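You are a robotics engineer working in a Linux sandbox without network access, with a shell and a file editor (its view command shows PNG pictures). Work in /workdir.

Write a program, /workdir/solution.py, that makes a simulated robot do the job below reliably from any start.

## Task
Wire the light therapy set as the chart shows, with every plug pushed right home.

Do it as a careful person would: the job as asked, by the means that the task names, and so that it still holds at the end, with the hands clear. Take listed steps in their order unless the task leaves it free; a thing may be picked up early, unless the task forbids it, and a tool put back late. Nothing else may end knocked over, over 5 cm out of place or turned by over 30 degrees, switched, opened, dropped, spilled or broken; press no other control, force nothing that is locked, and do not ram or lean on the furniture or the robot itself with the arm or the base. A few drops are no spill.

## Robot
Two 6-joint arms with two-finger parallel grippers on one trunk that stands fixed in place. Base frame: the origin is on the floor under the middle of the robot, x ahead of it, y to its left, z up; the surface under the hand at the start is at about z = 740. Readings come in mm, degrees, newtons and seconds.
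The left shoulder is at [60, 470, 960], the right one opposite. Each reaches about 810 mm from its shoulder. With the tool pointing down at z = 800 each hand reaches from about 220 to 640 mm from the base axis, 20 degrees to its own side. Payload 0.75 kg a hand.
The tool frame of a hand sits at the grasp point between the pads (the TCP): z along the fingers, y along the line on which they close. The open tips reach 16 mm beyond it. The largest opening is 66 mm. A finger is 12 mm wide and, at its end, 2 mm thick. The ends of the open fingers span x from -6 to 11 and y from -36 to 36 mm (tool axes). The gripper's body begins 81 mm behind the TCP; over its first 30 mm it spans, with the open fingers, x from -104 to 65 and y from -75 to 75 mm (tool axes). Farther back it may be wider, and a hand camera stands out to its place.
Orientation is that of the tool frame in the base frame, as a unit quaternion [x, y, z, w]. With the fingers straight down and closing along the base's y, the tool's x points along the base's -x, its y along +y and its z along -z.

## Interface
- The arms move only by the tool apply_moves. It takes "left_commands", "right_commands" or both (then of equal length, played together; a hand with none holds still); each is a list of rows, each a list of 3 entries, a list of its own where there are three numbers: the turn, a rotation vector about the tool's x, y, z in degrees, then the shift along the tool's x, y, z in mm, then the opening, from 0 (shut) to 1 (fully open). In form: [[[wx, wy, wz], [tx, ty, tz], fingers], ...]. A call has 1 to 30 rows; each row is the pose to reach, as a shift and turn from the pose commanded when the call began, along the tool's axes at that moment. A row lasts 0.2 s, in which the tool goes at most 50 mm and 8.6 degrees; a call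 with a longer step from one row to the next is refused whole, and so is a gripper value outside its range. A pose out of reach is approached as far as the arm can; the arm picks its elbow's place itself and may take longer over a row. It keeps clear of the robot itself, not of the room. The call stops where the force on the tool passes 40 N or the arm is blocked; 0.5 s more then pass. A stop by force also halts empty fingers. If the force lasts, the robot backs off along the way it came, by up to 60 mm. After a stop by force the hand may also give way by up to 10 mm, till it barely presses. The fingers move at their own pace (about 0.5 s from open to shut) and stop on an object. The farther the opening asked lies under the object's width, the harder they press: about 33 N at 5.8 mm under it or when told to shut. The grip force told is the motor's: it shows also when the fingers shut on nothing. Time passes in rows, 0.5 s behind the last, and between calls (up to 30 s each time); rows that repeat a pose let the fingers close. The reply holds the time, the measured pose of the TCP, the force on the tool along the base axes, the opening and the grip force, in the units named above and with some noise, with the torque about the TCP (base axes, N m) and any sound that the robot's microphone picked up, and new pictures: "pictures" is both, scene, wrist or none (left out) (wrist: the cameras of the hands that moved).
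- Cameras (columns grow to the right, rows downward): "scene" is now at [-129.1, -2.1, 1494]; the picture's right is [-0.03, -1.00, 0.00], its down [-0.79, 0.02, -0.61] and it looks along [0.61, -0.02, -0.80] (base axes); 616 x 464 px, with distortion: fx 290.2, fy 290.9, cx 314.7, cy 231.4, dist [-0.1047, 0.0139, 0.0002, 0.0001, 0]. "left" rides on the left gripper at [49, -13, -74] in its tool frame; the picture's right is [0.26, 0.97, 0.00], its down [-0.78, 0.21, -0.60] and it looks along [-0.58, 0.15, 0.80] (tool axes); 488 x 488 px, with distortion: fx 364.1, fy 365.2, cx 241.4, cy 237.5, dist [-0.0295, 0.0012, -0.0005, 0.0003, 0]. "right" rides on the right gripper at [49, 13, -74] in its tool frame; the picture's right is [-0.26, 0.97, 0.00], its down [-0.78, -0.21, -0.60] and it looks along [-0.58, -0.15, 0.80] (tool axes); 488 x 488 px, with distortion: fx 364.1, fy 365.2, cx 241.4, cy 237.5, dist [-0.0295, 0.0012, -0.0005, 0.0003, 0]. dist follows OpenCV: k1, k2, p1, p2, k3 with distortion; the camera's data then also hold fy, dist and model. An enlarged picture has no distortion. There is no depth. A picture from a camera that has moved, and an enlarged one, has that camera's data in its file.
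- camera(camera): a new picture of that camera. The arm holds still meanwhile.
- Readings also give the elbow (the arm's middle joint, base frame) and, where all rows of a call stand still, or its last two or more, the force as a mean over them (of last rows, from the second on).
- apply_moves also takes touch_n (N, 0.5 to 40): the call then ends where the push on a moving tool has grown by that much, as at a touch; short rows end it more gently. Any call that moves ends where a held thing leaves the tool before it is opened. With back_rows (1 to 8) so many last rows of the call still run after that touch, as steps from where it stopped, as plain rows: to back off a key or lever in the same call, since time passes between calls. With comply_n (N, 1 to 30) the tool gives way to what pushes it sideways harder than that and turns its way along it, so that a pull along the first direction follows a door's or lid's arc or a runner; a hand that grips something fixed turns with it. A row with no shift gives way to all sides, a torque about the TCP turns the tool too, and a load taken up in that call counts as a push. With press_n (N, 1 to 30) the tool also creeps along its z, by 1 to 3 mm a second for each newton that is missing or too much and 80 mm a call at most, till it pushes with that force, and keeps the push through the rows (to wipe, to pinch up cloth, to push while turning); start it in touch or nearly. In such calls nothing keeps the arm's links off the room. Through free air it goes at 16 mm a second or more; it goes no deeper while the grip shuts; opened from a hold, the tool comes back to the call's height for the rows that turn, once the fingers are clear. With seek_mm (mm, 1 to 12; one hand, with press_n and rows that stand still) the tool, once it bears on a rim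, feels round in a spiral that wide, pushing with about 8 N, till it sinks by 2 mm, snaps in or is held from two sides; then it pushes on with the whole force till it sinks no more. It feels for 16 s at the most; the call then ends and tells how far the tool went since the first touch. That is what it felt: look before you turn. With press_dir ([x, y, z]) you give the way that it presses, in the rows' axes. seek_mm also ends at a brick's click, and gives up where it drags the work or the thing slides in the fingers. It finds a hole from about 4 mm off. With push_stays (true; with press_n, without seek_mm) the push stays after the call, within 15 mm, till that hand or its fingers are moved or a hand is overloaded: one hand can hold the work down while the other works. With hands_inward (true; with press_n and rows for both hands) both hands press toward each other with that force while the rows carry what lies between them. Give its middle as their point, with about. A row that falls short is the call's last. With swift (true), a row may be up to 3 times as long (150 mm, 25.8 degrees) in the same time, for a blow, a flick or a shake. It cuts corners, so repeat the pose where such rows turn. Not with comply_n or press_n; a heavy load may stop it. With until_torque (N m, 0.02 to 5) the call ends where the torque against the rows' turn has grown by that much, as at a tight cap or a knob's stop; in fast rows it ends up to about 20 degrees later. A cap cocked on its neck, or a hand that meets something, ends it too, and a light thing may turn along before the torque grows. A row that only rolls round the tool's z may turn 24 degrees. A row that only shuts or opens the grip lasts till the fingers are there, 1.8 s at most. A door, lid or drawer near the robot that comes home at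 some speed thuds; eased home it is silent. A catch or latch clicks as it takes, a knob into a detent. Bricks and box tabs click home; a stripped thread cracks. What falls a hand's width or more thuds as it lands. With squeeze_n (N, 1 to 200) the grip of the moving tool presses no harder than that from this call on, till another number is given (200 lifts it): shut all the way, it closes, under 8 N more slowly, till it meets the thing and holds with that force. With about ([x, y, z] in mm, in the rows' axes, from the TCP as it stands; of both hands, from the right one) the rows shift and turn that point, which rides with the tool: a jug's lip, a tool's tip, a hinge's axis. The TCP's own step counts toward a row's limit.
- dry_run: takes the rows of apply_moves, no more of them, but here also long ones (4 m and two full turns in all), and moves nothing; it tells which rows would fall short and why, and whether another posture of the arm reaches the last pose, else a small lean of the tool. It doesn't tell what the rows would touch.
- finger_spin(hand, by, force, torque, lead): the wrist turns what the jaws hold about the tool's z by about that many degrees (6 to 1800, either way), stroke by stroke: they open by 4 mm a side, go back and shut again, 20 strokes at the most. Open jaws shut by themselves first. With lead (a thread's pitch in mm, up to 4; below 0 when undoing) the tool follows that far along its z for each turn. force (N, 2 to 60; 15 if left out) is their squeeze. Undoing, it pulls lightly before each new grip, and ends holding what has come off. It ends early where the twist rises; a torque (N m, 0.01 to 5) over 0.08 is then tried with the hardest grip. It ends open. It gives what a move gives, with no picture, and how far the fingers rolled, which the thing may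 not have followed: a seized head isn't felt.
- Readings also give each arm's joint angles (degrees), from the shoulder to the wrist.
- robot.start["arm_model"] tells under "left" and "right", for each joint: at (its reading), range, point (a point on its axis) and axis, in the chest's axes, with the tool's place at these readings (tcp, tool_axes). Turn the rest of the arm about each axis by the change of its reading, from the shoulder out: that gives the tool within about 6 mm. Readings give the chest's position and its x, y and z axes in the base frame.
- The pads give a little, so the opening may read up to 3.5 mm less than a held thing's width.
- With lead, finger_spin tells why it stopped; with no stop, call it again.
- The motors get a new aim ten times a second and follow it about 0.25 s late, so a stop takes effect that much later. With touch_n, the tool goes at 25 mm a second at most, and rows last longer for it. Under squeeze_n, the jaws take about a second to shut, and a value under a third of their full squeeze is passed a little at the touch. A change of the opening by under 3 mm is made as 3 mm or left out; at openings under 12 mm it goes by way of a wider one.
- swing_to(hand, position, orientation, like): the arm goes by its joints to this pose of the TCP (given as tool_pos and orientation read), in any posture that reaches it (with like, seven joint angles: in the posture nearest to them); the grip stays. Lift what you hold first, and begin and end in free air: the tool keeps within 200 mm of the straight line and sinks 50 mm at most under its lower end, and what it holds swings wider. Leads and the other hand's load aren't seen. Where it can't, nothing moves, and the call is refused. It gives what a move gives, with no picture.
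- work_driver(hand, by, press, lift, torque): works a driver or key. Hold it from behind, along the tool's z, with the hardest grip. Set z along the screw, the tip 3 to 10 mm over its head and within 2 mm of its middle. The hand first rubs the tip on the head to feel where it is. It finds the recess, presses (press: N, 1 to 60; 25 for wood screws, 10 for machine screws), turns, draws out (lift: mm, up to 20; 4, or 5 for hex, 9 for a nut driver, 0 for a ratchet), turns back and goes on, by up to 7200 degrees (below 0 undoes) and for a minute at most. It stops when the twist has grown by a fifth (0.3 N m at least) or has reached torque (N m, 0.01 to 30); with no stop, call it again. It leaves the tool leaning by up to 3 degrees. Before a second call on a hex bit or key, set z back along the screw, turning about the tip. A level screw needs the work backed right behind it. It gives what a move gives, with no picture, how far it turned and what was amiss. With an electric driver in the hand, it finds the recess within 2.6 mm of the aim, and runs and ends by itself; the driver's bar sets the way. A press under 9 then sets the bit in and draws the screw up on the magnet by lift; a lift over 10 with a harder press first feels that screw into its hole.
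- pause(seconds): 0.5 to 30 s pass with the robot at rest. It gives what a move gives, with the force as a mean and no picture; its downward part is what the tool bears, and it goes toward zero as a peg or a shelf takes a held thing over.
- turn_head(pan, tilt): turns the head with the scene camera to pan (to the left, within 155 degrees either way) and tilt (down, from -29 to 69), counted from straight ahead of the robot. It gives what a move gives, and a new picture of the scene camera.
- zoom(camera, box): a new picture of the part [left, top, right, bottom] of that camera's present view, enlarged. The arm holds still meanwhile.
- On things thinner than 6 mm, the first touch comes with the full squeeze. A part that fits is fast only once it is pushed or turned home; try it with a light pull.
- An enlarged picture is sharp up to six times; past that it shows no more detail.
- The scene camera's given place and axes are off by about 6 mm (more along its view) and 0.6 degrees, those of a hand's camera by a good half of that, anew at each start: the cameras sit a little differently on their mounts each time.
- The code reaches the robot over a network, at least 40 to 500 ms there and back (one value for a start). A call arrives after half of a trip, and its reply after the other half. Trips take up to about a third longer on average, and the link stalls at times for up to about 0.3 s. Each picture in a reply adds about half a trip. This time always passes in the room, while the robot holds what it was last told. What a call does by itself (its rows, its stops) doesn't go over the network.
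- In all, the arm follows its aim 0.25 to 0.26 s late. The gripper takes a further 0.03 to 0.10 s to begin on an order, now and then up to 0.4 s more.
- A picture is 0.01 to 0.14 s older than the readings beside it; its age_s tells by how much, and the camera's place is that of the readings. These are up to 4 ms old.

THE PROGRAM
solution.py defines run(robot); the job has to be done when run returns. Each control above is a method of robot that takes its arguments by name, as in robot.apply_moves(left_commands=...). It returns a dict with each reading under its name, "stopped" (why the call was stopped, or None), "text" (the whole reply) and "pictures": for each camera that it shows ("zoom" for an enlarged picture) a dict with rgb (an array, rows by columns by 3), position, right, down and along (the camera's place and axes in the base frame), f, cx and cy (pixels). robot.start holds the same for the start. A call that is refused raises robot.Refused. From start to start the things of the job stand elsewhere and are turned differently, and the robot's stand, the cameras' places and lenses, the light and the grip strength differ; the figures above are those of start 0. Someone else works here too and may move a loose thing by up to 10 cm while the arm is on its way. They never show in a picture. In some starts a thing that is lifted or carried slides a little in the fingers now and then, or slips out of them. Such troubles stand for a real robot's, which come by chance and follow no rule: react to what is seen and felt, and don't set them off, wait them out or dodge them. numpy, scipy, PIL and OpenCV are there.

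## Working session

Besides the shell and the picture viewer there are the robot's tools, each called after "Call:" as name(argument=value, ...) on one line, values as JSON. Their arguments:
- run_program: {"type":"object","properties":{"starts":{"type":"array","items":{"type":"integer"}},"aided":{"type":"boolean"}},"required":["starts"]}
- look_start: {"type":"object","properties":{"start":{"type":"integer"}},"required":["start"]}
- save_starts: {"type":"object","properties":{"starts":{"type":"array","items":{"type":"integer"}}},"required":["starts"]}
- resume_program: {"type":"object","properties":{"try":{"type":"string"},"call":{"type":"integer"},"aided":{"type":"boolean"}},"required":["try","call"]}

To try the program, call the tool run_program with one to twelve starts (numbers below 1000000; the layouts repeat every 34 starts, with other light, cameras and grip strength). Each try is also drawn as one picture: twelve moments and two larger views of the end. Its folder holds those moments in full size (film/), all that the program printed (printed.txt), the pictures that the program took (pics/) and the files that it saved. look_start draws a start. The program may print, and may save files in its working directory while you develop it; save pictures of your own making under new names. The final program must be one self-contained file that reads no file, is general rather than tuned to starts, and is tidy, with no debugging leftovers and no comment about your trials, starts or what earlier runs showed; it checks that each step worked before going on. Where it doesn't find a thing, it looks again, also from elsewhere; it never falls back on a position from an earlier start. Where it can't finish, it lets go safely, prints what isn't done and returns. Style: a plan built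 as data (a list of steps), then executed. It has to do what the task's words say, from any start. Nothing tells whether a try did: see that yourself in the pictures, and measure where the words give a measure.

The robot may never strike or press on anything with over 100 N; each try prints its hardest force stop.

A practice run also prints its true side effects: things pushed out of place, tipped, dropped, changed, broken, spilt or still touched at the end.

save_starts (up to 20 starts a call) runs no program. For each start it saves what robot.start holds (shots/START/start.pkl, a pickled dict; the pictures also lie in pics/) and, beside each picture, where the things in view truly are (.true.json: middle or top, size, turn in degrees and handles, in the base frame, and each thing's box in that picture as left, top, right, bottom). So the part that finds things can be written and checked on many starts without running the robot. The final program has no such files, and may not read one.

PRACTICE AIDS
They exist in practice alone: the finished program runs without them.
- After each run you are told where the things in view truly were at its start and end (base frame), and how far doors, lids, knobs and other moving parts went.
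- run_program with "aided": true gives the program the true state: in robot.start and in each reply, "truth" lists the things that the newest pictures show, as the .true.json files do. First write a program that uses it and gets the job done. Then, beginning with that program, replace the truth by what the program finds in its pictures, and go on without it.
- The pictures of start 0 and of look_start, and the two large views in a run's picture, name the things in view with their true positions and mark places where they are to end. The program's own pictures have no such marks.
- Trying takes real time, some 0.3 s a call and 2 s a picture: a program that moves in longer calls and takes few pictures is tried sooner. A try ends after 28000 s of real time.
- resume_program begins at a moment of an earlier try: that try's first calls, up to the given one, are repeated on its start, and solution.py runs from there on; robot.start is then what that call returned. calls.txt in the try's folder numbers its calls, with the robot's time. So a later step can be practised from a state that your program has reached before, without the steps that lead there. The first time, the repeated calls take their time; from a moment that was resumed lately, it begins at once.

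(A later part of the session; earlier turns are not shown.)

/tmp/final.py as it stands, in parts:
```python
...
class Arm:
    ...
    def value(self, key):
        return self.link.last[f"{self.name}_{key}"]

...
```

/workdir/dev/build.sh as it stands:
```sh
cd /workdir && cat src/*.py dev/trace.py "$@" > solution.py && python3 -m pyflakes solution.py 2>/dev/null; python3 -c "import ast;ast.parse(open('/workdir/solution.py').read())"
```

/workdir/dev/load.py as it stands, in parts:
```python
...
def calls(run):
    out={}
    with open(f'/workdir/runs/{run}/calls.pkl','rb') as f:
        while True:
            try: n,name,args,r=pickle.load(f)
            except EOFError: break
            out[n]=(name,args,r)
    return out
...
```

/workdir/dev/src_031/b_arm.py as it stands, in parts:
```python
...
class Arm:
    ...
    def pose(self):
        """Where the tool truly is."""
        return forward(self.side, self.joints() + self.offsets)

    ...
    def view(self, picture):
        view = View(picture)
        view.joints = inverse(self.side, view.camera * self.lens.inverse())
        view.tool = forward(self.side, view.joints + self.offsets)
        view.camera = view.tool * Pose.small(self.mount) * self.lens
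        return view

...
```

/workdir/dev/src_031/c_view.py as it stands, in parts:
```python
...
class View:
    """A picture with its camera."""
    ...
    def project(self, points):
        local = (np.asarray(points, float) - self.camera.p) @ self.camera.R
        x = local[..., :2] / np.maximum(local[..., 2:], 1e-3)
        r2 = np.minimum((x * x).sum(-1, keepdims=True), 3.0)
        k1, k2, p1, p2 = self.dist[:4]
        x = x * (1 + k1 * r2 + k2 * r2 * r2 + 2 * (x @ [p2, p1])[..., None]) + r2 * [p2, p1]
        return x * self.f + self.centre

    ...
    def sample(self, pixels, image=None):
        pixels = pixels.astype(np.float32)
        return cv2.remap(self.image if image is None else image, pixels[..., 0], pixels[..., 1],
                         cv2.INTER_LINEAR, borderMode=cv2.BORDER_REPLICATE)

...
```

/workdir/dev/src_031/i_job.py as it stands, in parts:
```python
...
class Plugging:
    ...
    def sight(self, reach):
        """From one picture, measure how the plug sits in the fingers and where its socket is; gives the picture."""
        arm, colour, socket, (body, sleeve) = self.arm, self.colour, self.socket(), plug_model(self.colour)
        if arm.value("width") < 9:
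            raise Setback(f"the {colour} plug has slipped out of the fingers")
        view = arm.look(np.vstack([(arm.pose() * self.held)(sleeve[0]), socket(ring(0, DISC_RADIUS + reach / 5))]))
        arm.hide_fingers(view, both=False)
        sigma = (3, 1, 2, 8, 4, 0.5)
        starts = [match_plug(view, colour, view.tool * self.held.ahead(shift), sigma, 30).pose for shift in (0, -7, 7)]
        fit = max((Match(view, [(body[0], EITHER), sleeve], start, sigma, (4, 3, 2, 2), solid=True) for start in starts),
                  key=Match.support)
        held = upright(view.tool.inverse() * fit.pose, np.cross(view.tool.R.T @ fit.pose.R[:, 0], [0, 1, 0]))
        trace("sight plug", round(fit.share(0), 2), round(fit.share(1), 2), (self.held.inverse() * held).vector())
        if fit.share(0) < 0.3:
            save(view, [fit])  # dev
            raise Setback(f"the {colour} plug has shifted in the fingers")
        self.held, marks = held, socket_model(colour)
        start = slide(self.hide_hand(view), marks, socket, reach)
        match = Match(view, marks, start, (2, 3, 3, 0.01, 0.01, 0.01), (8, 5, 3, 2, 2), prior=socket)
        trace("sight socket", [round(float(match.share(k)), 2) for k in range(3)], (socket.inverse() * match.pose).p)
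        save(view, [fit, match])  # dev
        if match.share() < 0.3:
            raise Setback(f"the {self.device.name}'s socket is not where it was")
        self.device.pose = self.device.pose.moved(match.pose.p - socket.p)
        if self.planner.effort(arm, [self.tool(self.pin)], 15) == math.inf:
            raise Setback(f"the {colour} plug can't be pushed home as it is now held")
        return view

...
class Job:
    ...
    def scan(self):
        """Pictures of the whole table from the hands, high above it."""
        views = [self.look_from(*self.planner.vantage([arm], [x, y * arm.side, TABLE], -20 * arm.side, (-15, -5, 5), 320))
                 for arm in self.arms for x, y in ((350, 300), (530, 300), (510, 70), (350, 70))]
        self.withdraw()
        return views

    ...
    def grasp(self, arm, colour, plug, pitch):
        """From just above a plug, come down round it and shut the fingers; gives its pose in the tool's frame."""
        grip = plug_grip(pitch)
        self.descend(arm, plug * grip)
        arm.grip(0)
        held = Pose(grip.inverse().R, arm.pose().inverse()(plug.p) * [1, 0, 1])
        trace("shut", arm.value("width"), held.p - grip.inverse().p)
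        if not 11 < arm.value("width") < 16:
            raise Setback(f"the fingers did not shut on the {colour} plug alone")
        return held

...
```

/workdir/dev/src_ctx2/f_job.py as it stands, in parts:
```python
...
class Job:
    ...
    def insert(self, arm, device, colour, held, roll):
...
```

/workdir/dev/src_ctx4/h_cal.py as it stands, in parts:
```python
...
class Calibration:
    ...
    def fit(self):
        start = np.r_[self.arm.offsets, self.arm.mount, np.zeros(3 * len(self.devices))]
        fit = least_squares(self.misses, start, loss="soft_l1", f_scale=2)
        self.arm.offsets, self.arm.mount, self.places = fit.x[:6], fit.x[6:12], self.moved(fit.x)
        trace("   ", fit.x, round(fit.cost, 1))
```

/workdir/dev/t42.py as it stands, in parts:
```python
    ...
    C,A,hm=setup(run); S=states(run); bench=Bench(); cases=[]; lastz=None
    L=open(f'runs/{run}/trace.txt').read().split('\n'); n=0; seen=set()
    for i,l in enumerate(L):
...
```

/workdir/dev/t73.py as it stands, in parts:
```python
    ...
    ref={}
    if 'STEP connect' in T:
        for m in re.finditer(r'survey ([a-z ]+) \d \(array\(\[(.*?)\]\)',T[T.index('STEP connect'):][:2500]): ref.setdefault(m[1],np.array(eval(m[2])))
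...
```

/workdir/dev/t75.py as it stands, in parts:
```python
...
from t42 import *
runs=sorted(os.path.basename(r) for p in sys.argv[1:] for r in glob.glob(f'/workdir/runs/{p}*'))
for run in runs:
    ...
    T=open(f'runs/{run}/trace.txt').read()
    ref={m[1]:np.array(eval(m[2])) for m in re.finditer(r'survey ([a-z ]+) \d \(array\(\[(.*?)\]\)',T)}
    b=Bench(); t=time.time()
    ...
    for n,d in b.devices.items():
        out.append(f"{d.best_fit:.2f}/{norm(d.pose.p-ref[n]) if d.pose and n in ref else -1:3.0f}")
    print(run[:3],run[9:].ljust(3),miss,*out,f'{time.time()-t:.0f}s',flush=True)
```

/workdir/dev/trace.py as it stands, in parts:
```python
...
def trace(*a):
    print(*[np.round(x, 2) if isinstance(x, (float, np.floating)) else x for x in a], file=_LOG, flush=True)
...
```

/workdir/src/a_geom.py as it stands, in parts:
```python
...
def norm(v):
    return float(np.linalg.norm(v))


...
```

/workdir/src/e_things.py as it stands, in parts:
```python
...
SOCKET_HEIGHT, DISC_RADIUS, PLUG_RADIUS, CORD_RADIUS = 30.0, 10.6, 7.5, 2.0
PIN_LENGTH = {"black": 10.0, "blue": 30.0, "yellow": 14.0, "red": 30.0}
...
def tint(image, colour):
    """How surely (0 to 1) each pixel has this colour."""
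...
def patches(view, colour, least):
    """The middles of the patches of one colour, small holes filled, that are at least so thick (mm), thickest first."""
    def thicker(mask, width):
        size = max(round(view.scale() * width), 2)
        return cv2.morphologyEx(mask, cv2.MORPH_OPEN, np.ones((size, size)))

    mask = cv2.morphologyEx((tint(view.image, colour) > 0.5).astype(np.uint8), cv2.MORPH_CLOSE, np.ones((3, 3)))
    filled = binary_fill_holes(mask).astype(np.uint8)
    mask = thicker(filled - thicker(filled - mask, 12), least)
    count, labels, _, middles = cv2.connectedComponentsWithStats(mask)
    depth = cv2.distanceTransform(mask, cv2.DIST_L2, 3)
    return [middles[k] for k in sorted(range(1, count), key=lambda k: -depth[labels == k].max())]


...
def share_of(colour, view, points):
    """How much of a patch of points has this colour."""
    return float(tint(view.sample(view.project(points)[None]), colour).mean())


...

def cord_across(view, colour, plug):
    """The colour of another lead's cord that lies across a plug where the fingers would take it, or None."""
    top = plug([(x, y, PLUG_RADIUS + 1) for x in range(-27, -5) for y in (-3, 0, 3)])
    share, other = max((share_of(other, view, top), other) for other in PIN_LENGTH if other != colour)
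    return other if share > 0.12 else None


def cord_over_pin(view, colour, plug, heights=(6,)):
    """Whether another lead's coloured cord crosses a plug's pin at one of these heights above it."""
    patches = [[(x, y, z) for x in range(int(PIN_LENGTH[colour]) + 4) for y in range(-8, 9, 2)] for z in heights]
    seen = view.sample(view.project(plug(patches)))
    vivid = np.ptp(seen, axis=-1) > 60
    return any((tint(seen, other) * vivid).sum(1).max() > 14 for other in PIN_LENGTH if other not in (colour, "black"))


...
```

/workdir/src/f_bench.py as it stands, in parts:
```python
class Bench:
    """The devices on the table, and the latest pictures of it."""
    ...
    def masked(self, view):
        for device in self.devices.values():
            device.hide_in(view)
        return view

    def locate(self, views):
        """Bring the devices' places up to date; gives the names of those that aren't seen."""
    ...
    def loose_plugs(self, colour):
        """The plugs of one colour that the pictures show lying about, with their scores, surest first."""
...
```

View /workdir/dev/m.png

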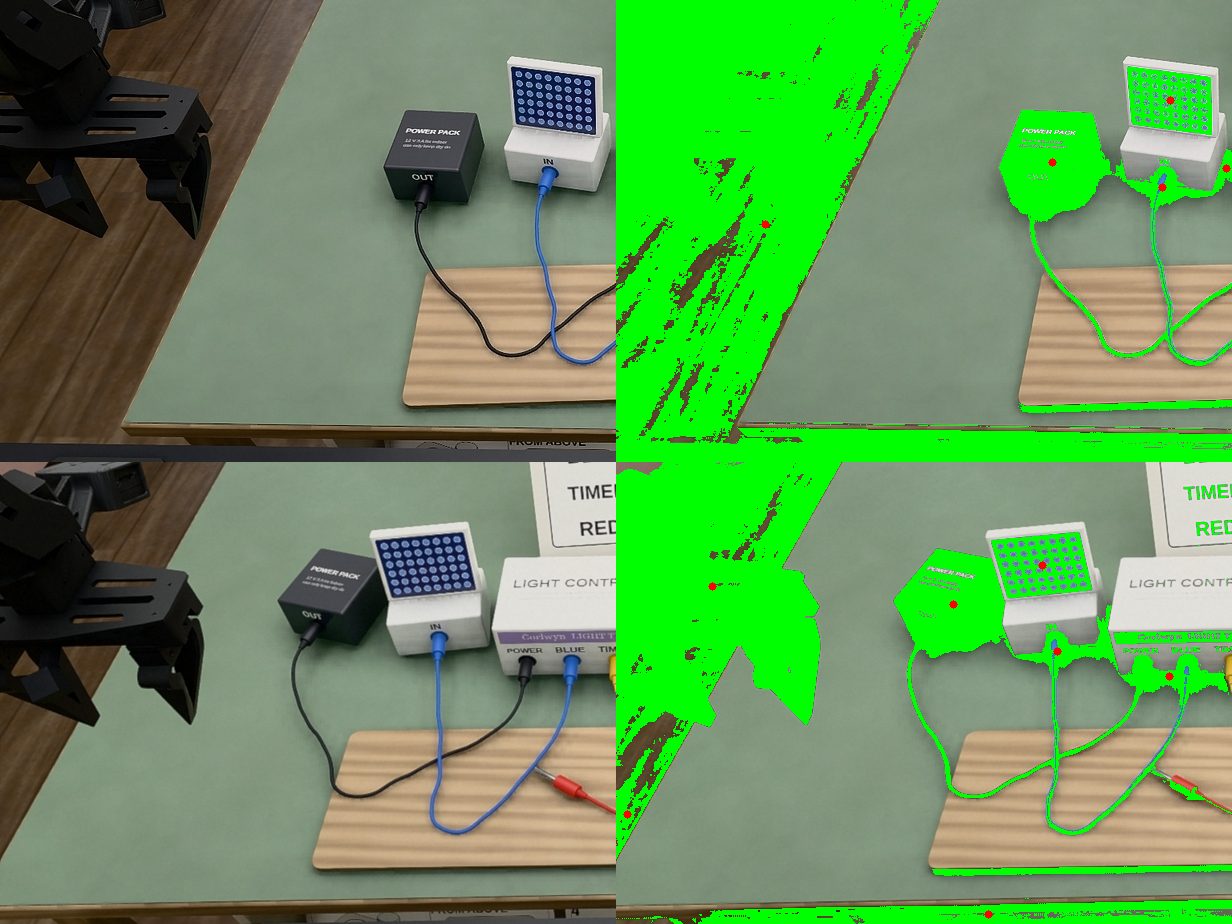

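```bash
cd /workdir && python3 - <<'E'
p='src/e_things.py'; s=open(p).read()
s=s.replace('''    count, labels, _, middles = cv2.connectedComponentsWithStats(mask)
    depth = cv2.distanceTransform(mask, cv2.DIST_L2, 3)
    return [middles[k] for k in sorted(range(1, count), key=lambda k: -depth[labels == k].max())]
''','''    (count, labels), depth = cv2.connectedComponents(mask), cv2.distanceTransform(mask, cv2.DIST_L2, 3)
    depths = sorted((depth * (labels == label) for label in range(1, count)), key=np.max, reverse=True)
    return [np.argwhere(depth > 0.7 * depth.max()).mean(0)[::-1] for depth in depths]
''')
s=s.replace('''def cord_across(view, colour, plug):
    """The colour of another lead's cord that lies across a plug where the fingers would take it, or None."""
    top = plug([(x, y, PLUG_RADIUS + 1) for x in range(-27, -5) for y in (-3, 0, 3)])
    share, other = max((share_of(other, view, top), other) for other in PIN_LENGTH if other != colour)
    return other if share > 0.12 else None
''','''def cord_tint(seen, colour):
    """How surely each pixel shows a cord of this colour, not a sheen on something grey or black."""
    return tint(seen, colour) * (colour == "black" or np.ptp(seen, axis=-1) > 60)


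def cord_across(view, colour, plug):
    """The colour of another lead's cord that lies across a plug where the fingers would take it, or None."""
    seen = view.sample(view.project(plug([[(x, y, PLUG_RADIUS + 1) for x in range(-27, -5)] for y in (-3, 0, 3)])))
    share, other = max((cord_tint(seen, other).mean(), other) for other in PIN_LENGTH if other != colour)
    return other if share > 0.12 else None
''')
s=s.replace('''    vivid = np.ptp(seen, axis=-1) > 60
    return any((tint(seen, other) * vivid).sum(1).max() > 14 for''','''    return any(cord_tint(seen, other).sum(1).max() > 14 for''')
open(p,'w').write(s)
p='src/i_job.py'; s=open(p).read()
s=s.replace("for arm in self.arms for x, y in ((350, 300), (530, 300), (510, 70), (350, 70))]","for arm in self.arms for x, y in ((350, 300), (530, 470), (530, 280), (510, 70), (350, 70))]")
open(p,'w').write(s)
E
cat > dev/t76.py <<'E'
"""first-survey finding under colour/brightness/blur perturbations"""
import sys,glob,time; sys.path.insert(0,'/workdir/dev')
from t42 import *
runs=sorted(os.path.basename(r) for p in sys.argv[2:] for r in glob.glob(f'/workdir/runs/{p}*'))
rng=np.random.default_rng(int(sys.argv[1]))
for run in runs:
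    C=calls(run); z=[k for k in sorted(C) if C[k][0]=='zoom' and C[k][1]['camera']=='scene'][:3]
    vs=[View(pic(run,C,k)) for k in z]
    T=open(f'runs/{run}/trace.txt').read(); ref={}
    if 'STEP connect' not in T: continue
    for m in re.finditer(r'survey ([a-z ]+) \d \(array\(\[(.*?)\]\)',T[T.index('STEP connect'):][:2500]): ref.setdefault(m[1],np.array(eval(m[2])))
    g=np.exp(rng.normal(0,.03,3)+rng.normal(0,.1)); blur=rng.uniform(.2,.8)
    for v in vs: v.image=np.clip(cv2.GaussianBlur(v.image,(0,0),blur)*g+rng.normal(0,2,v.image.shape),0,255).astype(np.float32)
    b=Bench(); t=time.time(); miss=b.locate(vs); out=[]
    for n,d in b.devices.items():
        out.append(f"{d.best_fit:.2f}/{norm(d.pose.p-ref[n]) if d.pose and n in ref else -1:3.0f}")
    bad=miss or any(norm(d.pose.p-ref[n])>38 for n,d in b.devices.items())
    pl=''
    if not miss:
        b.views=[b.masked(v) for v in vs]; P=[b.loose_plugs(c) for c in PIN_LENGTH]; pl=[[round(s,1) for s,_ in p] for p in P]
        bad=bad or any(len(p)<2 or p[1][0]<.9 for p in P)
    print('BAD' if bad else 'ok',run[:3],run[9:].ljust(3),g,miss,*out,pl,flush=True)
E
(timeout 570 python3 dev/t76.py 1 031 028 > /tmp/a.txt 2>&1 &); timeout 570 python3 dev/t76.py 2 026 023 > /tmp/b.txt 2>&1; cat /tmp/a.txt /tmp/b.txt | grep -c ^ok;  cat /tmp/a.txt /tmp/b.txt | grep -v ^ok| cut -c1-190
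```

```text
41
BAD 028 40  [1.12 1.18 1.16] [] 0.86/ 12 0.75/ 12 0.65/ 14 0.88/ 16 0.82/ 13 [[np.float64(1.2)], [np.float64(1.3), np.float64(1.2)], [np.float64(1.3), np.float64(1.2)], [np.float64(1.3), np.
BAD 031 117 [0.89 0.85 0.85] [] 0.55/ 28 0.44/ 28 0.50/ 31 0.53/ 33 0.51/ 30 [[np.float64(1.2)], [np.float64(1.3), np.float64(1.3)], [np.float64(1.2), np.float64(1.2)], [np.float64(1.3), np.
BAD 023 42  [0.79 0.77 0.77] [] 0.77/  3 0.77/  5 0.76/  2 0.76/  3 0.74/  6 [[np.float64(0.9), np.float64(0.9)], [np.float64(1.3), np.float64(1.3)], [np.float64(1.2), np.float64(1.2)], [np.
BAD 026 51  [1.06 1.05 1.06] [] 0.75/  6 0.59/  4 0.66/  8 0.85/  9 0.80/  2 [[np.float64(0.9), np.float64(0.9)], [np.float64(1.2), np.float64(1.2)], [np.float64(1.2), np.float64(1.2)], [np.
```

```bash
cd /workdir && python3 - <<'E'
import glob,re,collections
W=[];S=[]
for f in sorted(glob.glob('runs/0[23][13689]_*/trace.txt')+glob.glob('runs/019*/trace.txt')):
    T=open(f).read()
    W+=[(float(x),f[5:-10]) for x in re.findall(r'^shut ([\d.]+)',T,re.M)]
    S+=[(float(a),float(b),f[5:-10]) for a,b in re.findall(r'^sight plug ([\d.]+) ([\d.]+)',T,re.M)]
W.sort();S.sort()
print(len(W),W[:5],W[-8:]); print(len(S),S[:22])
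E
```

```text
618 [(0.0, '028_start44'), (2.4, '031_start62'), (6.8, '019_start17'), (13.3, '023_start47'), (13.3, '023_start47')] [(13.8, '026_start37'), (13.8, '026_start93'), (13.8, '028_start88'), (13.9, '019_start21'), (13.9, '019_start21'), (13.9, '019_start21'), (14.8, '023_start59'), (15.1, '031_start48')]
944 [(0.31, 0.25, '031_start48'), (0.32, 0.01, '031_start48'), (0.41, 0.66, '031_start117'), (0.41, 0.67, '019_start0'), (0.44, 0.66, '023_start47'), (0.44, 0.7, '028_start72'), (0.44, 0.7, '031_start117'), (0.44, 0.72, '028_start70'), (0.44, 0.73, '031_start68'), (0.44, 0.74, '026_start49'), (0.45, 0.66, '028_start127'), (0.45, 0.67, '031_start52'), (0.45, 0.69, '023_start58'), (0.45, 0.78, '026_start43'), (0.45, 0.78, '028_start70'), (0.46, 0.64, '028_start85'), (0.46, 0.66, '028_start127'), (0.46, 0.7, '023_start47'), (0.46, 0.73, '026_start43'), (0.46, 0.77, '031_start50'), (0.46, 0.8, '031_start80'), (0.47, 0.67, '019_start11')]
```

```bash
cd /workdir && python3 - <<'E'
import glob,re
S=[]
for f in sorted(glob.glob('runs/0[23][13689]_*/trace.txt')+glob.glob('runs/019*/trace.txt')):
    S+=[(round(float(a)+float(b),2),f[5:-10]) for a,b in re.findall(r'^sight plug ([\d.]+) ([\d.]+)',open(f).read(),re.M)]
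print(sorted(S)[:8])
p='src/i_job.py'; s=open(p).read()
s=s.replace("if fit.share(0) < 0.3:","if fit.share(0) + fit.share(1) < 0.75:")
s=s.replace('if not 11 < arm.value("width") < 16:','if not 11 < arm.value("width") < 14.6:')
open(p,'w').write(s)
E
sh dev/build.sh; python3 dev/names.py solution.py; cat dev/final.py; cat dev/head.txt
```

```text
[(0.33, '031_start48'), (0.56, '031_start48'), (0.59, '019_start4'), (0.66, '019_start4'), (0.69, '028_start72'), (0.7, '031_start48'), (0.73, '019_start21'), (0.73, '028_start72')]
undefined set()
unused {'run'} set()
foreign attrs ['Refused', 'T', '__name__', '_replace', 'action', 'all', 'any', 'append', 'argmax', 'arguments', 'as_matrix', 'as_quat', 'as_rotvec', 'astype', 'cholesky', 'clear', 'copy', 'discard', 'from_matrix', 'from_quat', 'get', 'inv', 'items', 'join', 'max', 'mean', 'min', 'pitch', 'pop', 'product', 'ravel', 'reshape', 'round', 'rounds', 'split', 'splitlines', 'start', 'startswith', 'sum', 'suppress', 'svd', 'tolist', 'update', 'vital', 'x']
"""python3 dev/final.py [out] : the stripped single file"""
import glob,re,sys
L=''.join(open(f).read() for f in sorted(glob.glob('/workdir/src/*.py'))).split('\n')
L=[l for l in L if not l.rstrip().endswith('# dev') and not re.match(r'\s*(trace|record|save|dump)\(',l)]
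s='\n'.join(L)
s=re.sub(r'\n\n\n+(    )',r'\n\n\1',s)
s=re.sub(r'([^\n])\n+(# -{20})',r'\1\n\n\n\2',s)
s=open('/workdir/dev/head.txt').read()+s.rstrip()+'\n'
compile(s,'solution','exec'); open(sys.argv[1] if len(sys.argv)>1 else '/workdir/solution.py','w').write(s)
"""Wires the light therapy set: four leads, eight plugs, each pushed right home.

The devices and plugs are found by fitting their outlines to the pictures. The arms are first calibrated
on the devices; then each plug is picked up, lined up with its socket by the hand's camera, twisted home
under a light push and looked at. Lengths are in mm, angles in degrees and forces in newtons.
"""
```

```bash
cd /workdir && python3 - <<'E'
import glob,re
S=[]
for f in sorted(glob.glob('runs/0[23][13689]_*/trace.txt')+glob.glob('runs/019*/trace.txt')):
    S+=[(round(float(a)+float(b),2),a,b,f[5:-10]) for a,b in re.findall(r'^sight plug ([\d.]+) ([\d.]+)',open(f).read(),re.M)]
print(sorted(S)[:24])
E
```

```text
[(0.33, '0.32', '0.01', '031_start48'), (0.56, '0.31', '0.25', '031_start48'), (0.59, '0.55', '0.04', '019_start4'), (0.66, '0.58', '0.08', '019_start4'), (0.69, '0.68', '0.01', '028_start72'), (0.7, '0.69', '0.01', '031_start48'), (0.73, '0.62', '0.11', '019_start21'), (0.73, '0.68', '0.05', '028_start72'), (0.74, '0.67', '0.07', '019_start17'), (0.76, '0.66', '0.1', '019_start17'), (0.76, '0.67', '0.09', '028_start88'), (0.78, '0.5', '0.28', '031_start117'), (0.79, '0.75', '0.04', '026_start51'), (0.8, '0.64', '0.16', '028_start88'), (0.82, '0.56', '0.26', '031_start117'), (0.83, '0.55', '0.28', '023_start47'), (0.83, '0.6', '0.23', '019_start21'), (0.83, '0.76', '0.07', '026_start51'), (0.84, '0.72', '0.12', '023_start54'), (0.84, '0.73', '0.11', '023_start54'), (0.85, '0.56', '0.29', '023_start47'), (0.86, '0.66',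 '0.2', '031_start55'), (0.87, '0.6', '0.27', '031_start80'), (0.87, '0.66', '0.21', '026_start41')]
```

```bash
cd /workdir && sed -i 's/if fit.share(0) + fit.share(1) < 0.75:/if fit.share(0) + fit.share(1) \/ 4 < 0.45:/' src/i_job.py && sh dev/build.sh && grep -n "fit.share(1) / 4" solution.py; cat dev/trace.py; cat dev/summ.py
```

```text
1040:        if fit.share(0) + fit.share(1) / 4 < 0.45:

import pickle, time
np.set_printoptions(suppress=True, linewidth=220, precision=2)
_LOG = open("trace.txt", "w"); _N = [0]
def trace(*a):
    print(*[np.round(x, 2) if isinstance(x, (float, np.floating)) else x for x in a], file=_LOG, flush=True)
def record(name, arguments, reply):
    _N[0] += 1
    r = dict(reply); r["pictures"] = {k: {a: b for a, b in p.items() if a != "rgb"} for k, p in reply.get("pictures", {}).items()}
    for k, p in reply.get("pictures", {}).items():
        cv2.imwrite(f"v{_N[0]:04d}_{k}.jpg", p["rgb"][..., ::-1], [cv2.IMWRITE_JPEG_QUALITY, 97])
    with open("calls.pkl", "ab") as f: pickle.dump((_N[0], name, arguments, r), f)
    skip = ("clock", "left_", "right_", "chest", "head", "left joints", "right joints", "taken")
    extra = [l for l in reply["text"].split("\n") if not l.startswith(skip) and "times; it has" not in l and l]
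    if extra or reply["stopped"]: trace(f"  #{_N[0]} {name}", reply["stopped"], extra)
def save(v, ms):
    im = np.ascontiguousarray(v.image[..., ::-1].astype(np.uint8))
    for m in ms:
        for p, a, o in zip(m.pixels, m.agree, m.open):
            if o: cv2.circle(im, tuple(np.round(p * 16).astype(int)), 14, (0, 255, 0) if a > .5 else (255, 0, 255), -1, cv2.LINE_AA, 4)
    cv2.imwrite(f"s{_N[0]:04d}.jpg", im); trace(f"  [s{_N[0]:04d}]")
def tr(link, name, p, colour):
    return [(t['name'][:10], [int(c) for c in t['centre']]) for t in link.last.get('truth', []) if 'centre' in t and ((t['name'] == colour + ' plug' and norm(t['centre'] - p) < 60) or all(w in t['name'] for w in name.split()))]
def dump(job, step):
    st = dict(arms=[{k: getattr(a, k) for k in ("offsets", "mount", "bias", "friction", "aim", "aim_known", "opening")} for a in job.arms],
              devices={n: (d.pose and (d.pose.R, d.pose.p), d.entered, d.home) for n, d in job.bench.devices.items()}, handled=job.handled, head=(job.head_mount.R, job.head_mount.p), snaps=job.link.snaps,
              step=(step.action.__name__, step.arguments))
    with open("states.pkl", "ab") as f: pickle.dump((_N[0], st), f)
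def resume(job, plan): return plan
"""python3 dev/summ.py runprefix : one line per try"""
import sys,glob,re
for d in sorted(glob.glob(f'/workdir/runs/{sys.argv[1]}*')):
    out=[]; t=''; ev=[]
    for l in open(d+'/trace.txt'):
        if l.startswith('STEP'): t=l.split()[-1]; n=l.split()[-2]; kind=l.split()[1]
        elif l.startswith('RESULT'):
            m=re.match(r'RESULT (.*) (\w+) (True|False) (\S+)',l); out.append(f"{m[2][:3]}>{m[1][0]}{'' if m[3]=='True' else '!NOSNAP'}")
        elif l.startswith('ferry'): out.append('f')
        elif l.startswith('haul'): out.append('HAUL')
        elif l.startswith('SETBACK'):
            w=l[8:].strip()
            for a,b in (('is made out','unseen'),('not where it was','lost'),('has moved','moved'),('out of this','reach'),("can't be taken",'cord?'),('did not shut','width'),('under the fingers','blocked')):
                if a in w: w=b+('-socket' if 'socket' in w else '')
            if out and out[-1].startswith('[') and w[:50] in out[-1]: out[-1]+='+'
            else: out.append(f'[{n}:{w[:50]}]')
        elif l.startswith('  #') and 'heard: snap' not in l and "None ['stops so" not in l: out.append('{'+l.strip()[:110]+'}')
    try: p=open(d+'/printed.txt').read().strip().split('\n')[-1][:90]
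    except: p='?'
    print(d.split('/')[-1],t,n,' '.join(out),'|',p)
```

Call:
run_program(starts=[149,148,150,169,168,161,165,158,160,166,167,156], aided=false)

```text
start 149: the program ran to its end; ended at 1141 s after 626 calls; force stops 0; side effects: none; picture: runs/032_start149/film.png
truly, at the start (base frame, mm): red lead middle [328.0, 167.0, 752.0]; red plug middle [304.0, 23.0, 756.0], turned -57.0 degrees; red plug middle [346.0, 23.0, 756.0], turned -7.0 degrees; yellow lead middle [320.0, -221.0, 752.0]; yellow plug middle [301.0, -85.0, 756.0], turned -176.0 degrees; yellow plug middle [344.0, -86.0, 756.0], turned -167.0 degrees; black lead middle [412.0, 165.0, 752.0]; black plug middle [388.0, 32.0, 756.0], turned -32.0 degrees; black plug middle [430.0, 31.0, 756.0], turned -93.0 degrees; blue lead middle [404.0, -222.0, 752.0]; blue plug middle [386.0, -78.0, 756.0], turned -7.0 degrees; blue plug middle [428.0, -79.0, 756.0], turned -174.0 degrees; lead board middle [366.0, -28.0, 744.0], turned -91.0 degrees; blue light panel middle [570.0, 101.0, 813.0], turned -72.0 degrees; red light panel middle [568.0, -314.0, 813.0], turned -111.0 degrees; light controller middle [592.0, -115.0, 782.0], turned -96.0 degrees
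truly, at the end (base frame, mm): red lead middle [385.0, -247.0, 757.0]; red plug middle [523.0, -297.0, 770.0], turned 69.0 degrees; red plug middle [520.0, -186.0, 770.0], turned -31.0 degrees; yellow lead middle [480.0, -306.0, 758.0]; yellow plug middle [517.0, -133.0, 770.0], turned 111.0 degrees; yellow plug middle [542.0, -473.0, 770.0], turned -90.0 degrees; black lead middle [428.0, 111.0, 756.0]; black plug middle [527.0, -29.0, 770.0], turned -95.0 degrees; black plug middle [557.0, 247.0, 770.0], turned 81.0 degrees; blue lead middle [391.0, -10.0, 757.0]; blue plug middle [525.0, 87.0, 770.0], turned 108.0 degrees; blue plug middle [531.0, -82.0, 770.0], turned 176.0 degrees; red light panel middle [567.0, -314.0, 813.0], turned -111.0 degrees; session timer middle [596.0, -472.0, 782.0], turned -89.0 degrees
All eight plugs are home.

start 148: the program ran to its end; ended at 1157 s after 633 calls; force stops 0; side effects: none; picture: runs/032_start148/film.png
truly, at the start (base frame, mm): red lead middle [314.0, 183.0, 752.0]; red plug middle [294.0, 39.0, 756.0], turned -55.0 degrees; red plug middle [335.0, 39.0, 756.0], turned -5.0 degrees; yellow lead middle [316.0, -205.0, 752.0]; yellow plug middle [294.0, -69.0, 756.0], turned -174.0 degrees; yellow plug middle [336.0, -69.0, 756.0], turned -166.0 degrees; black lead middle [398.0, 184.0, 752.0]; black plug middle [377.0, 50.0, 756.0], turned -30.0 degrees; black plug middle [419.0, 50.0, 756.0], turned -92.0 degrees; blue lead middle [400.0, -204.0, 752.0]; blue plug middle [378.0, -60.0, 756.0], turned -5.0 degrees; blue plug middle [420.0, -60.0, 756.0], turned -172.0 degrees; lead board middle [357.0, -10.0, 744.0], turned -90.0 degrees; red light panel middle [567.0, -215.0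, 813.0], turned -91.0 degrees; light controller middle [590.0, 0.0, 782.0], turned -90.0 degrees; blue light panel middle [560.0, 218.0, 813.0], turned -71.0 degrees
truly, at the end (base frame, mm): red lead middle [383.0, -138.0, 756.0]; red plug middle [520.0, -214.0, 770.0], turned 88.0 degrees; red plug middle [526.0, -78.0, 770.0], turned -89.0 degrees; yellow lead middle [466.0, -185.0, 759.0]; yellow plug middle [518.0, -26.0, 770.0], turned -91.0 degrees; yellow plug middle [532.0, -338.0, 770.0], turned -89.0 degrees; black lead middle [396.0, 208.0, 756.0]; black plug middle [516.0, 78.0, 770.0], turned 30.0 degrees; black plug middle [503.0, 358.0, 770.0], turned -65.0 degrees; blue lead middle [437.0, 32.0, 760.0]; blue plug middle [515.0, 203.0, 770.0], turned 111.0 degrees; blue plug middle [526.0, 26.0, 770.0], turned 91.0 degrees; power pack middle [563.0, 379.0, 771.0], turned -70.0 degrees; session timer middle [587.0, -336.0, 782.0], turned -88.0 degrees; blue light panel middle [559.0, 218.0, 813.0], turned -71.0 degrees; red light panel middle [567.0, -215.0, 813.0], turned -91.0 degrees
All eight plugs are home.

start 150: the program ran to its end; ended at 1178 s after 675 calls; force stops 0; side effects: none; picture: runs/032_start150/film.png
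truly, at the start (base frame, mm): red lead middle [314.0, 169.0, 752.0]; red plug middle [295.0, 25.0, 756.0], turned -55.0 degrees; red plug middle [337.0, 25.0, 756.0], turned -5.0 degrees; yellow lead middle [320.0, -219.0, 752.0]; yellow plug middle [297.0, -84.0, 756.0], turned -174.0 degrees; yellow plug middle [339.0, -83.0, 756.0], turned -165.0 degrees; black lead middle [398.0, 170.0, 752.0]; black plug middle [379.0, 36.0, 756.0], turned -29.0 degrees; black plug middle [421.0, 37.0, 756.0], turned -91.0 degrees; blue lead middle [404.0, -217.0, 752.0]; blue plug middle [381.0, -74.0, 756.0], turned -5.0 degrees; blue plug middle [423.0, -73.0, 756.0], turned -172.0 degrees; lead board middle [359.0, -24.0, 744.0], turned -89.0 degrees; red light panel middle [584.0, -202.0, 813.0], turned -86.0 degrees; light controller middle [569.0, -6.0, 782.0], turned -93.0 degrees; blue light panel middle [562.0, 199.0, 813.0], turned -78.0 degrees
truly, at the end (base frame, mm): red lead middle [388.0, -132.0, 759.0]; red plug middle [537.0, -206.0, 770.0], turned 93.0 degrees; red plug middle [502.0, -80.0, 770.0], turned 35.0 degrees; yellow lead middle [431.0, -192.0, 756.0]; yellow plug middle [496.0, -28.0, 770.0], turned -97.0 degrees; yellow plug middle [572.0, -342.0, 770.0], turned -104.0 degrees; black lead middle [381.0, 204.0, 756.0]; black plug middle [499.0, 76.0, 770.0], turned 50.0 degrees; black plug middle [500.0, 329.0, 770.0], turned -69.0 degrees; blue lead middle [407.0, 42.0, 761.0]; blue plug middle [516.0, 189.0, 770.0], turned 106.0 degrees; blue plug middle [507.0, 23.0, 770.0], turned -93.0 degrees; power pack middle [562.0, 345.0, 771.0], turned -76.0 degrees; blue light panel middle [562.0, 199.0, 813.0], turned -78.0 degrees
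All eight plugs are home.

start 169: the program ran to its end; ended at 1162 s after 658 calls; force stops 0; side effects: none; picture: runs/032_start169/film.png
truly, at the start (base frame, mm): red lead middle [340.0, 205.0, 752.0]; red plug middle [308.0, 63.0, 756.0], turned -60.0 degrees; red plug middle [349.0, 60.0, 756.0], turned -10.0 degrees; yellow lead middle [309.0, -182.0, 752.0]; yellow plug middle [299.0, -45.0, 756.0], turned -179.0 degrees; yellow plug middle [341.0, -48.0, 756.0], turned -171.0 degrees; black lead middle [424.0, 198.0, 752.0]; black plug middle [392.0, 67.0, 756.0], turned -35.0 degrees; black plug middle [434.0, 63.0, 756.0], turned -97.0 degrees; blue lead middle [393.0, -188.0, 752.0]; blue plug middle [384.0, -43.0, 756.0], turned -10.0 degrees; blue plug middle [425.0, -47.0, 756.0], turned -177.0 degrees; blue light panel middle [592.0, 206.0, 813.0], turned -77.0 degrees; lead board middle [367.0, 8.0, 744.0], turned -95.0 degrees; light controller middle [573.0, 13.0, 782.0], turned -86.0 degrees; power pack middle [594.0, 396.0, 771.0], turned -64.0 degrees
truly, at the end (base frame, mm): red lead middle [394.0, -137.0, 756.0]; red plug middle [544.0, -169.0, 770.0], turned 68.0 degrees; red plug middle [514.0, -69.0, 770.0], turned 86.0 degrees; yellow lead middle [486.0, -201.0, 757.0]; yellow plug middle [503.0, -19.0, 770.0], turned -86.0 degrees; yellow plug middle [569.0, -340.0, 770.0], turned -93.0 degrees; black lead middle [403.0, 229.0, 756.0]; black plug middle [493.0, 86.0, 770.0], turned -81.0 degrees; black plug middle [535.0, 369.0, 770.0], turned -7.0 degrees; blue lead middle [397.0, 142.0, 760.0]; blue plug middle [546.0, 197.0, 770.0], turned 103.0 degrees; blue plug middle [507.0, 34.0, 770.0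], turned -87.0 degrees; power pack middle [593.0, 397.0, 771.0], turned -65.0 degrees
All eight plugs are home.

start 168: the program ran to its end; ended at 1030 s after 618 calls; force stops 0; side effects: none; picture: runs/032_start168/film.png
truly, at the start (base frame, mm): red lead middle [322.0, 101.0, 752.0]; red plug middle [302.0, -43.0, 756.0], turned -55.0 degrees; red plug middle [343.0, -42.0, 756.0], turned -5.0 degrees; yellow lead middle [324.0, -286.0, 752.0]; yellow plug middle [302.0, -151.0, 756.0], turned -174.0 degrees; yellow plug middle [344.0, -150.0, 756.0], turned -166.0 degrees; black lead middle [406.0, 102.0, 752.0]; black plug middle [386.0, -32.0, 756.0], turned -30.0 degrees; black plug middle [428.0, -31.0, 756.0], turned -92.0 degrees; blue lead middle [408.0, -286.0, 752.0]; blue plug middle [386.0, -142.0, 756.0], turned -5.0 degrees; blue plug middle [428.0, -142.0, 756.0], turned -172.0 degrees; lead board middle [365.0, -92.0, 744.0], turned -90.0 degrees; blue light panel middle [562.0, 116.0, 813.0], turned -82.0 degrees; red light panel middle [593.0, -302.0, 813.0], turned -96.0 degrees; light controller middle [590.0, -100.0, 782.0], turned -90.0 degrees
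truly, at the end (base frame, mm): red lead middle [396.0, -247.0, 757.0]; red plug middle [547.0, -298.0, 770.0], turned 69.0 degrees; red plug middle [526.0, -178.0, 770.0], turned 90.0 degrees; yellow lead middle [480.0, -286.0, 760.0]; yellow plug middle [518.0, -126.0, 770.0], turned -90.0 degrees; yellow plug middle [548.0, -440.0, 770.0], turned -96.0 degrees; black lead middle [396.0, 117.0, 758.0]; black plug middle [516.0, -22.0, 770.0], turned 87.0 degrees; black plug middle [506.0, 252.0, 769.0], turned -45.0 degrees; blue lead middle [385.0, 6.0, 759.0]; blue plug middle [516.0, 110.0, 770.0], turned -84.0 degrees; blue plug middle [526.0, -74.0, 770.0], turned -90.0 degrees; power pack middle [566.0, 275.0, 771.0], turned -69.0 degrees; lead board middle [381.0, -104.0, 744.0], turned -92.0 degrees; red light panel middle [593.0, -302.0, 813.0], turned -96.0 degrees
All eight plugs are home.

start 161: the program ran to its end; ended at 980 s after 592 calls; force stops 0; side effects: none; picture: runs/032_start161/film.png
truly, at the start (base frame, mm): red lead middle [323.0, 244.0, 752.0]; red plug middle [302.0, 100.0, 756.0], turned -76.0 degrees; red plug middle [344.0, 100.0, 756.0], turned -6.0 degrees; yellow lead middle [323.0, -144.0, 752.0]; yellow plug middle [302.0, -8.0, 756.0], turned -174.0 degrees; yellow plug middle [344.0, -8.0, 756.0], turned -167.0 degrees; black lead middle [407.0, 244.0, 752.0]; black plug middle [386.0, 110.0, 756.0], turned -31.0 degrees; black plug middle [428.0, 110.0, 756.0], turned -110.0 degrees; blue lead middle [407.0, -144.0, 752.0]; blue plug middle [386.0, 0.0, 756.0], turned -5.0 degrees; blue plug middle [428.0, 0.0, 756.0], turned -172.0 degrees; lead board middle [365.0, 50.0, 744.0],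 turned -90.0 degrees; red light panel middle [571.0, -146.0, 813.0], turned -85.0 degrees; blue light panel middle [560.0, 269.0, 813.0], turned -63.0 degrees; light controller middle [577.0, 60.0, 782.0], turned -76.0 degrees
truly, at the end (base frame, mm): red lead middle [388.0, -96.0, 756.0]; red plug middle [524.0, -150.0, 770.0], turned 90.0 degrees; red plug middle [534.0, -31.0, 770.0], turned -78.0 degrees; yellow lead middle [486.0, -166.0, 756.0]; yellow plug middle [513.0, 17.0, 770.0], turned -78.0 degrees; yellow plug middle [521.0, -317.0, 770.0], turned 89.0 degrees; black lead middle [399.0, 252.0, 756.0]; black plug middle [486.0, 118.0, 770.0], turned -73.0 degrees; black plug middle [533.0, 393.0, 770.0], turned -70.0 degrees; blue lead middle [380.0, 133.0, 757.0]; blue plug middle [517.0, 247.0, 770.0], turned 118.0 degrees; blue plug middle [509.0, 70.0, 770.0], turned 105.0 degrees; blue light panel middle [558.0, 268.0, 813.0], turned -63.0 degrees; session timer middle [575.0, -320.0, 782.0], turned -94.0 degrees; power pack middle [594.0, 413.0, 771.0], turned -72.0 degrees
All eight plugs are home.

start 165: the program ran to its end; ended at 1262 s after 593 calls; force stops 0; side effects: none; picture: runs/032_start165/film.png
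truly, at the start (base frame, mm): red lead middle [323.0, 218.0, 752.0]; red plug middle [301.0, 75.0, 756.0], turned -56.0 degrees; red plug middle [343.0, 74.0, 756.0], turned -6.0 degrees; yellow lead middle [321.0, -169.0, 752.0]; yellow plug middle [300.0, -33.0, 756.0], turned -175.0 degrees; yellow plug middle [342.0, -34.0, 756.0], turned -166.0 degrees; black lead middle [407.0, 218.0, 752.0]; black plug middle [385.0, 84.0, 756.0], turned -31.0 degrees; black plug middle [427.0, 84.0, 756.0], turned -93.0 degrees; blue lead middle [404.0, -170.0, 752.0]; blue plug middle [385.0, -26.0, 756.0], turned -6.0 degrees; blue plug middle [426.0, -26.0, 756.0], turned -173.0 degrees; blue light panel middle [589.0, 211.0, 813.0], turned -79.0 degrees; lead board middle [364.0, 24.0, 744.0], turned -90.0 degrees; light controller middle [568.0, -9.0, 782.0], turned -93.0 degrees; power pack middle [600.0, 364.0, 771.0], turned -73.0 degrees
truly, at the end (base frame, mm): red lead middle [386.0, -165.0, 756.0]; red plug middle [546.0, -213.0, 770.0], turned 82.0 degrees; red plug middle [501.0, -84.0, 770.0], turned 61.0 degrees; yellow lead middle [462.0, -213.0, 756.0]; yellow plug middle [495.0, -32.0, 770.0], turned -92.0 degrees; yellow plug middle [534.0, -359.0, 770.0], turned -101.0 degrees; black lead middle [404.0, 212.0, 756.0]; black plug middle [497.0, 72.0, 770.0], turned -89.0 degrees; black plug middle [538.0, 346.0, 770.0], turned 98.0 degrees; blue lead middle [389.0, 118.0, 758.0]; blue plug middle [543.0, 203.0, 770.0], turned 109.0 degrees; blue plug middle [505.0, 20.0, 770.0], turned 88.0 degrees; session timer middle [589.0, -364.0, 782.0], turned -95.0 degrees; power pack middle [600.0, 364.0, 771.0], turned -73.0 degrees
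All eight plugs are home.

start 158: the program ran to its end; ended at 1181 s after 594 calls; force stops 0; side effects: none; picture: runs/032_start158/film.png
truly, at the start (base frame, mm): red lead middle [306.0, 182.0, 752.0]; red plug middle [293.0, 38.0, 756.0], turned -53.0 degrees; red plug middle [335.0, 40.0, 756.0], turned -3.0 degrees; yellow lead middle [327.0, -205.0, 752.0]; yellow plug middle [299.0, -70.0, 756.0], turned -172.0 degrees; yellow plug middle [341.0, -68.0, 756.0], turned -163.0 degrees; black lead middle [390.0, 187.0, 752.0]; black plug middle [376.0, 52.0, 756.0], turned -27.0 degrees; black plug middle [418.0, 55.0, 756.0], turned -89.0 degrees; blue lead middle [411.0, -200.0, 752.0]; blue plug middle [383.0, -58.0, 756.0], turned -2.0 degrees; blue plug middle [424.0, -55.0, 756.0], turned -170.0 degrees; lead board middle [359.0, -9.0, 744.0], turned -87.0 degrees; blue light panel middle [572.0, 175.0, 813.0], turned -59.0 degrees; light controller middle [590.0, -50.0, 782.0], turned -90.0 degrees; red light panel middle [593.0, -265.0, 813.0], turned -97.0 degrees
truly, at the end (base frame, mm): red lead middle [396.0, -202.0, 757.0]; red plug middle [546.0, -260.0, 770.0], turned 83.0 degrees; red plug middle [526.0, -128.0, 770.0], turned -86.0 degrees; yellow lead middle [479.0, -249.0, 757.0]; yellow plug middle [518.0, -76.0, 770.0], turned -92.0 degrees; yellow plug middle [539.0, -400.0, 770.0], turned -84.0 degrees; black lead middle [411.0, 170.0, 756.0]; black plug middle [516.0, 28.0, 770.0], turned -87.0 degrees; black plug middle [532.0, 308.0, 770.0], turned -87.0 degrees; blue lead middle [395.0, 46.0, 757.0]; blue plug middle [532.0, 152.0, 770.0], turned 121.0 degrees; blue plug middle [526.0, -24.0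, 770.0], turned -91.0 degrees; session timer middle [593.0, -394.0, 782.0], turned -83.0 degrees; power pack middle [596.0, 310.0, 771.0], turned -89.0 degrees; red light panel middle [592.0, -265.0, 813.0], turned -97.0 degrees
All eight plugs are home.

start 160: the program ran to its end; ended at 981 s after 619 calls; force stops 0; side effects: none; picture: runs/032_start160/film.png
truly, at the start (base frame, mm): red lead middle [322.0, 214.0, 752.0]; red plug middle [297.0, 71.0, 756.0], turned -57.0 degrees; red plug middle [339.0, 69.0, 756.0], turned -7.0 degrees; yellow lead middle [312.0, -174.0, 752.0]; yellow plug middle [294.0, -38.0, 756.0], turned -176.0 degrees; yellow plug middle [336.0, -39.0, 756.0], turned -167.0 degrees; black lead middle [406.0, 212.0, 752.0]; black plug middle [381.0, 79.0, 756.0], turned -32.0 degrees; black plug middle [423.0, 78.0, 756.0], turned -94.0 degrees; blue lead middle [395.0, -176.0, 752.0]; blue plug middle [378.0, -32.0, 756.0], turned -7.0 degrees; blue plug middle [420.0, -33.0, 756.0], turned -174.0 degrees; lead board middle [358.0, 19.0, 744.0], turned -91.0 degrees; blue light panel middle [615.0, 208.0, 813.0], turned -82.0 degrees; light controller middle [582.0, 5.0, 782.0], turned -84.0 degrees; power pack middle [563.0, 353.0, 771.0], turned -65.0 degrees
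truly, at the end (base frame, mm): red lead middle [416.0, -165.0, 761.0]; red plug middle [567.0, -207.0, 770.0], turned 64.0 degrees; red plug middle [527.0, -79.0, 770.0], turned 95.0 degrees; yellow lead middle [469.0, -209.0, 760.0]; yellow plug middle [513.0, -29.0, 770.0], turned -84.0 degrees; yellow plug middle [530.0, -368.0, 770.0], turned -87.0 degrees; black lead middle [384.0, 189.0, 756.0]; black plug middle [499.0, 75.0, 770.0], turned -80.0 degrees; black plug middle [505.0, 326.0, 770.0], turned 12.0 degrees; blue lead middle [408.0, 119.0, 758.0]; blue plug middle [569.0, 201.0, 770.0], turned 99.0 degrees; blue plug middle [515.0, 24.0, 770.0], turned 97.0 degrees; power pack middle [563.0, 353.0, 771.0], turned -65.0 degrees; session timer middle [585.0, -366.0, 782.0], turned -87.0 degrees
All eight plugs are home.

start 166: the program ran to its end; ended at 1112 s after 603 calls; force stops 0; side effects: none; picture: runs/032_start166/film.png
truly, at the start (base frame, mm): red lead middle [306.0, 214.0, 752.0]; red plug middle [294.0, 70.0, 756.0], turned -52.0 degrees; red plug middle [335.0, 72.0, 756.0], turned -3.0 degrees; yellow lead middle [328.0, -173.0, 752.0]; yellow plug middle [299.0, -38.0, 756.0], turned -171.0 degrees; yellow plug middle [342.0, -36.0, 756.0], turned -163.0 degrees; black lead middle [390.0, 219.0, 752.0]; black plug middle [377.0, 85.0, 756.0], turned -27.0 degrees; black plug middle [419.0, 87.0, 756.0], turned -89.0 degrees; blue lead middle [412.0, -168.0, 752.0]; blue plug middle [383.0, -25.0, 756.0], turned -2.0 degrees; blue plug middle [425.0, -23.0, 756.0], turned -169.0 degrees; lead board middle [359.0, 23.0, 744.0], turned -87.0 degrees; blue light panel middle [591.0, 209.0, 813.0],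 turned -104.0 degrees; light controller middle [568.0, 1.0, 782.0], turned -93.0 degrees; red light panel middle [569.0, -192.0, 813.0], turned -107.0 degrees
truly, at the end (base frame, mm): red lead middle [377.0, -143.0, 756.0]; red plug middle [525.0, -179.0, 770.0], turned 72.0 degrees; red plug middle [500.0, -73.0, 770.0], turned -24.0 degrees; yellow lead middle [459.0, -178.0, 759.0]; yellow plug middle [495.0, -21.0, 770.0], turned -93.0 degrees; yellow plug middle [532.0, -331.0, 770.0], turned -95.0 degrees; black lead middle [402.0, 223.0, 756.0]; black plug middle [499.0, 84.0, 770.0], turned -83.0 degrees; black plug middle [535.0, 348.0, 770.0], turned -69.0 degrees; blue lead middle [393.0, 148.0, 758.0]; blue plug middle [546.0, 221.0, 770.0], turned -107.0 degrees; blue plug middle [506.0, 31.0, 770.0], turned 87.0 degrees; session timer middle [586.0, -335.0, 782.0], turned -94.0 degrees
All eight plugs are home.

start 167: the program ran to its end; ended at 1153 s after 638 calls; force stops 0; side effects: none; picture: runs/032_start167/film.png
truly, at the start (base frame, mm): red lead middle [330.0, 171.0, 752.0]; red plug middle [305.0, 28.0, 756.0], turned -58.0 degrees; red plug middle [346.0, 27.0, 756.0], turned -8.0 degrees; yellow lead middle [317.0, -216.0, 752.0]; yellow plug middle [301.0, -80.0, 756.0], turned -177.0 degrees; yellow plug middle [343.0, -81.0, 756.0], turned -168.0 degrees; black lead middle [414.0, 168.0, 752.0]; black plug middle [389.0, 35.0, 756.0], turned -32.0 degrees; black plug middle [431.0, 34.0, 756.0], turned -94.0 degrees; blue lead middle [401.0, -219.0, 752.0]; blue plug middle [385.0, -75.0, 756.0], turned -7.0 degrees; blue plug middle [427.0, -76.0, 756.0], turned -175.0 degrees; lead board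 middle [366.0, -24.0, 744.0], turned -92.0 degrees; blue light panel middle [606.0, 191.0, 813.0], turned -74.0 degrees; light controller middle [585.0, -9.0, 782.0], turned -97.0 degrees; red light panel middle [578.0, -198.0, 813.0], turned -90.0 degrees
truly, at the end (base frame, mm): red lead middle [381.0, -144.0, 757.0]; red plug middle [531.0, -198.0, 770.0], turned 89.0 degrees; red plug middle [512.0, -78.0, 770.0], turned 74.0 degrees; yellow lead middle [427.0, -179.0, 757.0]; yellow plug middle [510.0, -26.0, 770.0], turned -104.0 degrees; yellow plug middle [555.0, -339.0, 770.0], turned -106.0 degrees; black lead middle [404.0, 207.0, 756.0]; black plug middle [522.0, 78.0, 770.0], turned -86.0 degrees; black plug middle [519.0, 345.0, 770.0], turned 110.0 degrees; blue lead middle [406.0, 109.0, 758.0]; blue plug middle [561.0, 178.0, 770.0], turned 107.0 degrees; blue plug middle [525.0, 25.0, 770.0], turned 83.0 degrees; power pack middle [577.0, 375.0, 771.0], turned -63.0 degrees
All eight plugs are home.

start 156: the program ran to its end; ended at 1058 s after 663 calls; force stops 0; side effects: none; picture: runs/032_start156/film.png
truly, at the start (base frame, mm): red lead middle [316.0, 232.0, 752.0]; red plug middle [300.0, 88.0, 756.0], turned -54.0 degrees; red plug middle [342.0, 89.0, 756.0], turned -4.0 degrees; yellow lead middle [330.0, -155.0, 752.0]; yellow plug middle [304.0, -20.0, 756.0], turned -173.0 degrees; yellow plug middle [346.0, -19.0, 756.0], turned -164.0 degrees; black lead middle [400.0, 236.0, 752.0]; black plug middle [383.0, 101.0, 756.0], turned -28.0 degrees; black plug middle [425.0, 103.0, 756.0], turned -90.0 degrees; blue lead middle [413.0, -152.0, 752.0]; blue plug middle [388.0, -9.0, 756.0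], turned -3.0 degrees; blue plug middle [429.0, -8.0, 756.0], turned -171.0 degrees; lead board middle [365.0, 40.0, 744.0], turned -88.0 degrees; blue light panel middle [578.0, 222.0, 813.0], turned -85.0 degrees; light controller middle [585.0, 16.0, 782.0], turned -82.0 degrees; red light panel middle [592.0, -207.0, 813.0], turned -85.0 degrees
truly, at the end (base frame, mm): red lead middle [400.0, -167.0, 757.0]; red plug middle [546.0, -211.0, 770.0], turned 94.0 degrees; red plug middle [533.0, -78.0, 770.0], turned -79.0 degrees; yellow lead middle [498.0, -185.0, 755.0]; yellow plug middle [514.0, -29.0, 770.0], turned -79.0 degrees; yellow plug middle [561.0, -326.0, 770.0], turned -103.0 degrees; black lead middle [433.0, 211.0, 756.0]; black plug middle [489.0, 72.0, 770.0], turned -75.0 degrees; black plug middle [585.0, 346.0, 770.0], turned -58.0 degrees; blue lead middle [419.0, 53.0, 767.0]; blue plug middle [532.0, 216.0, 770.0], turned 97.0 degrees; blue plug middle [510.0, 24.0, 770.0], turned -78.0 degrees
All eight plugs are home.
```

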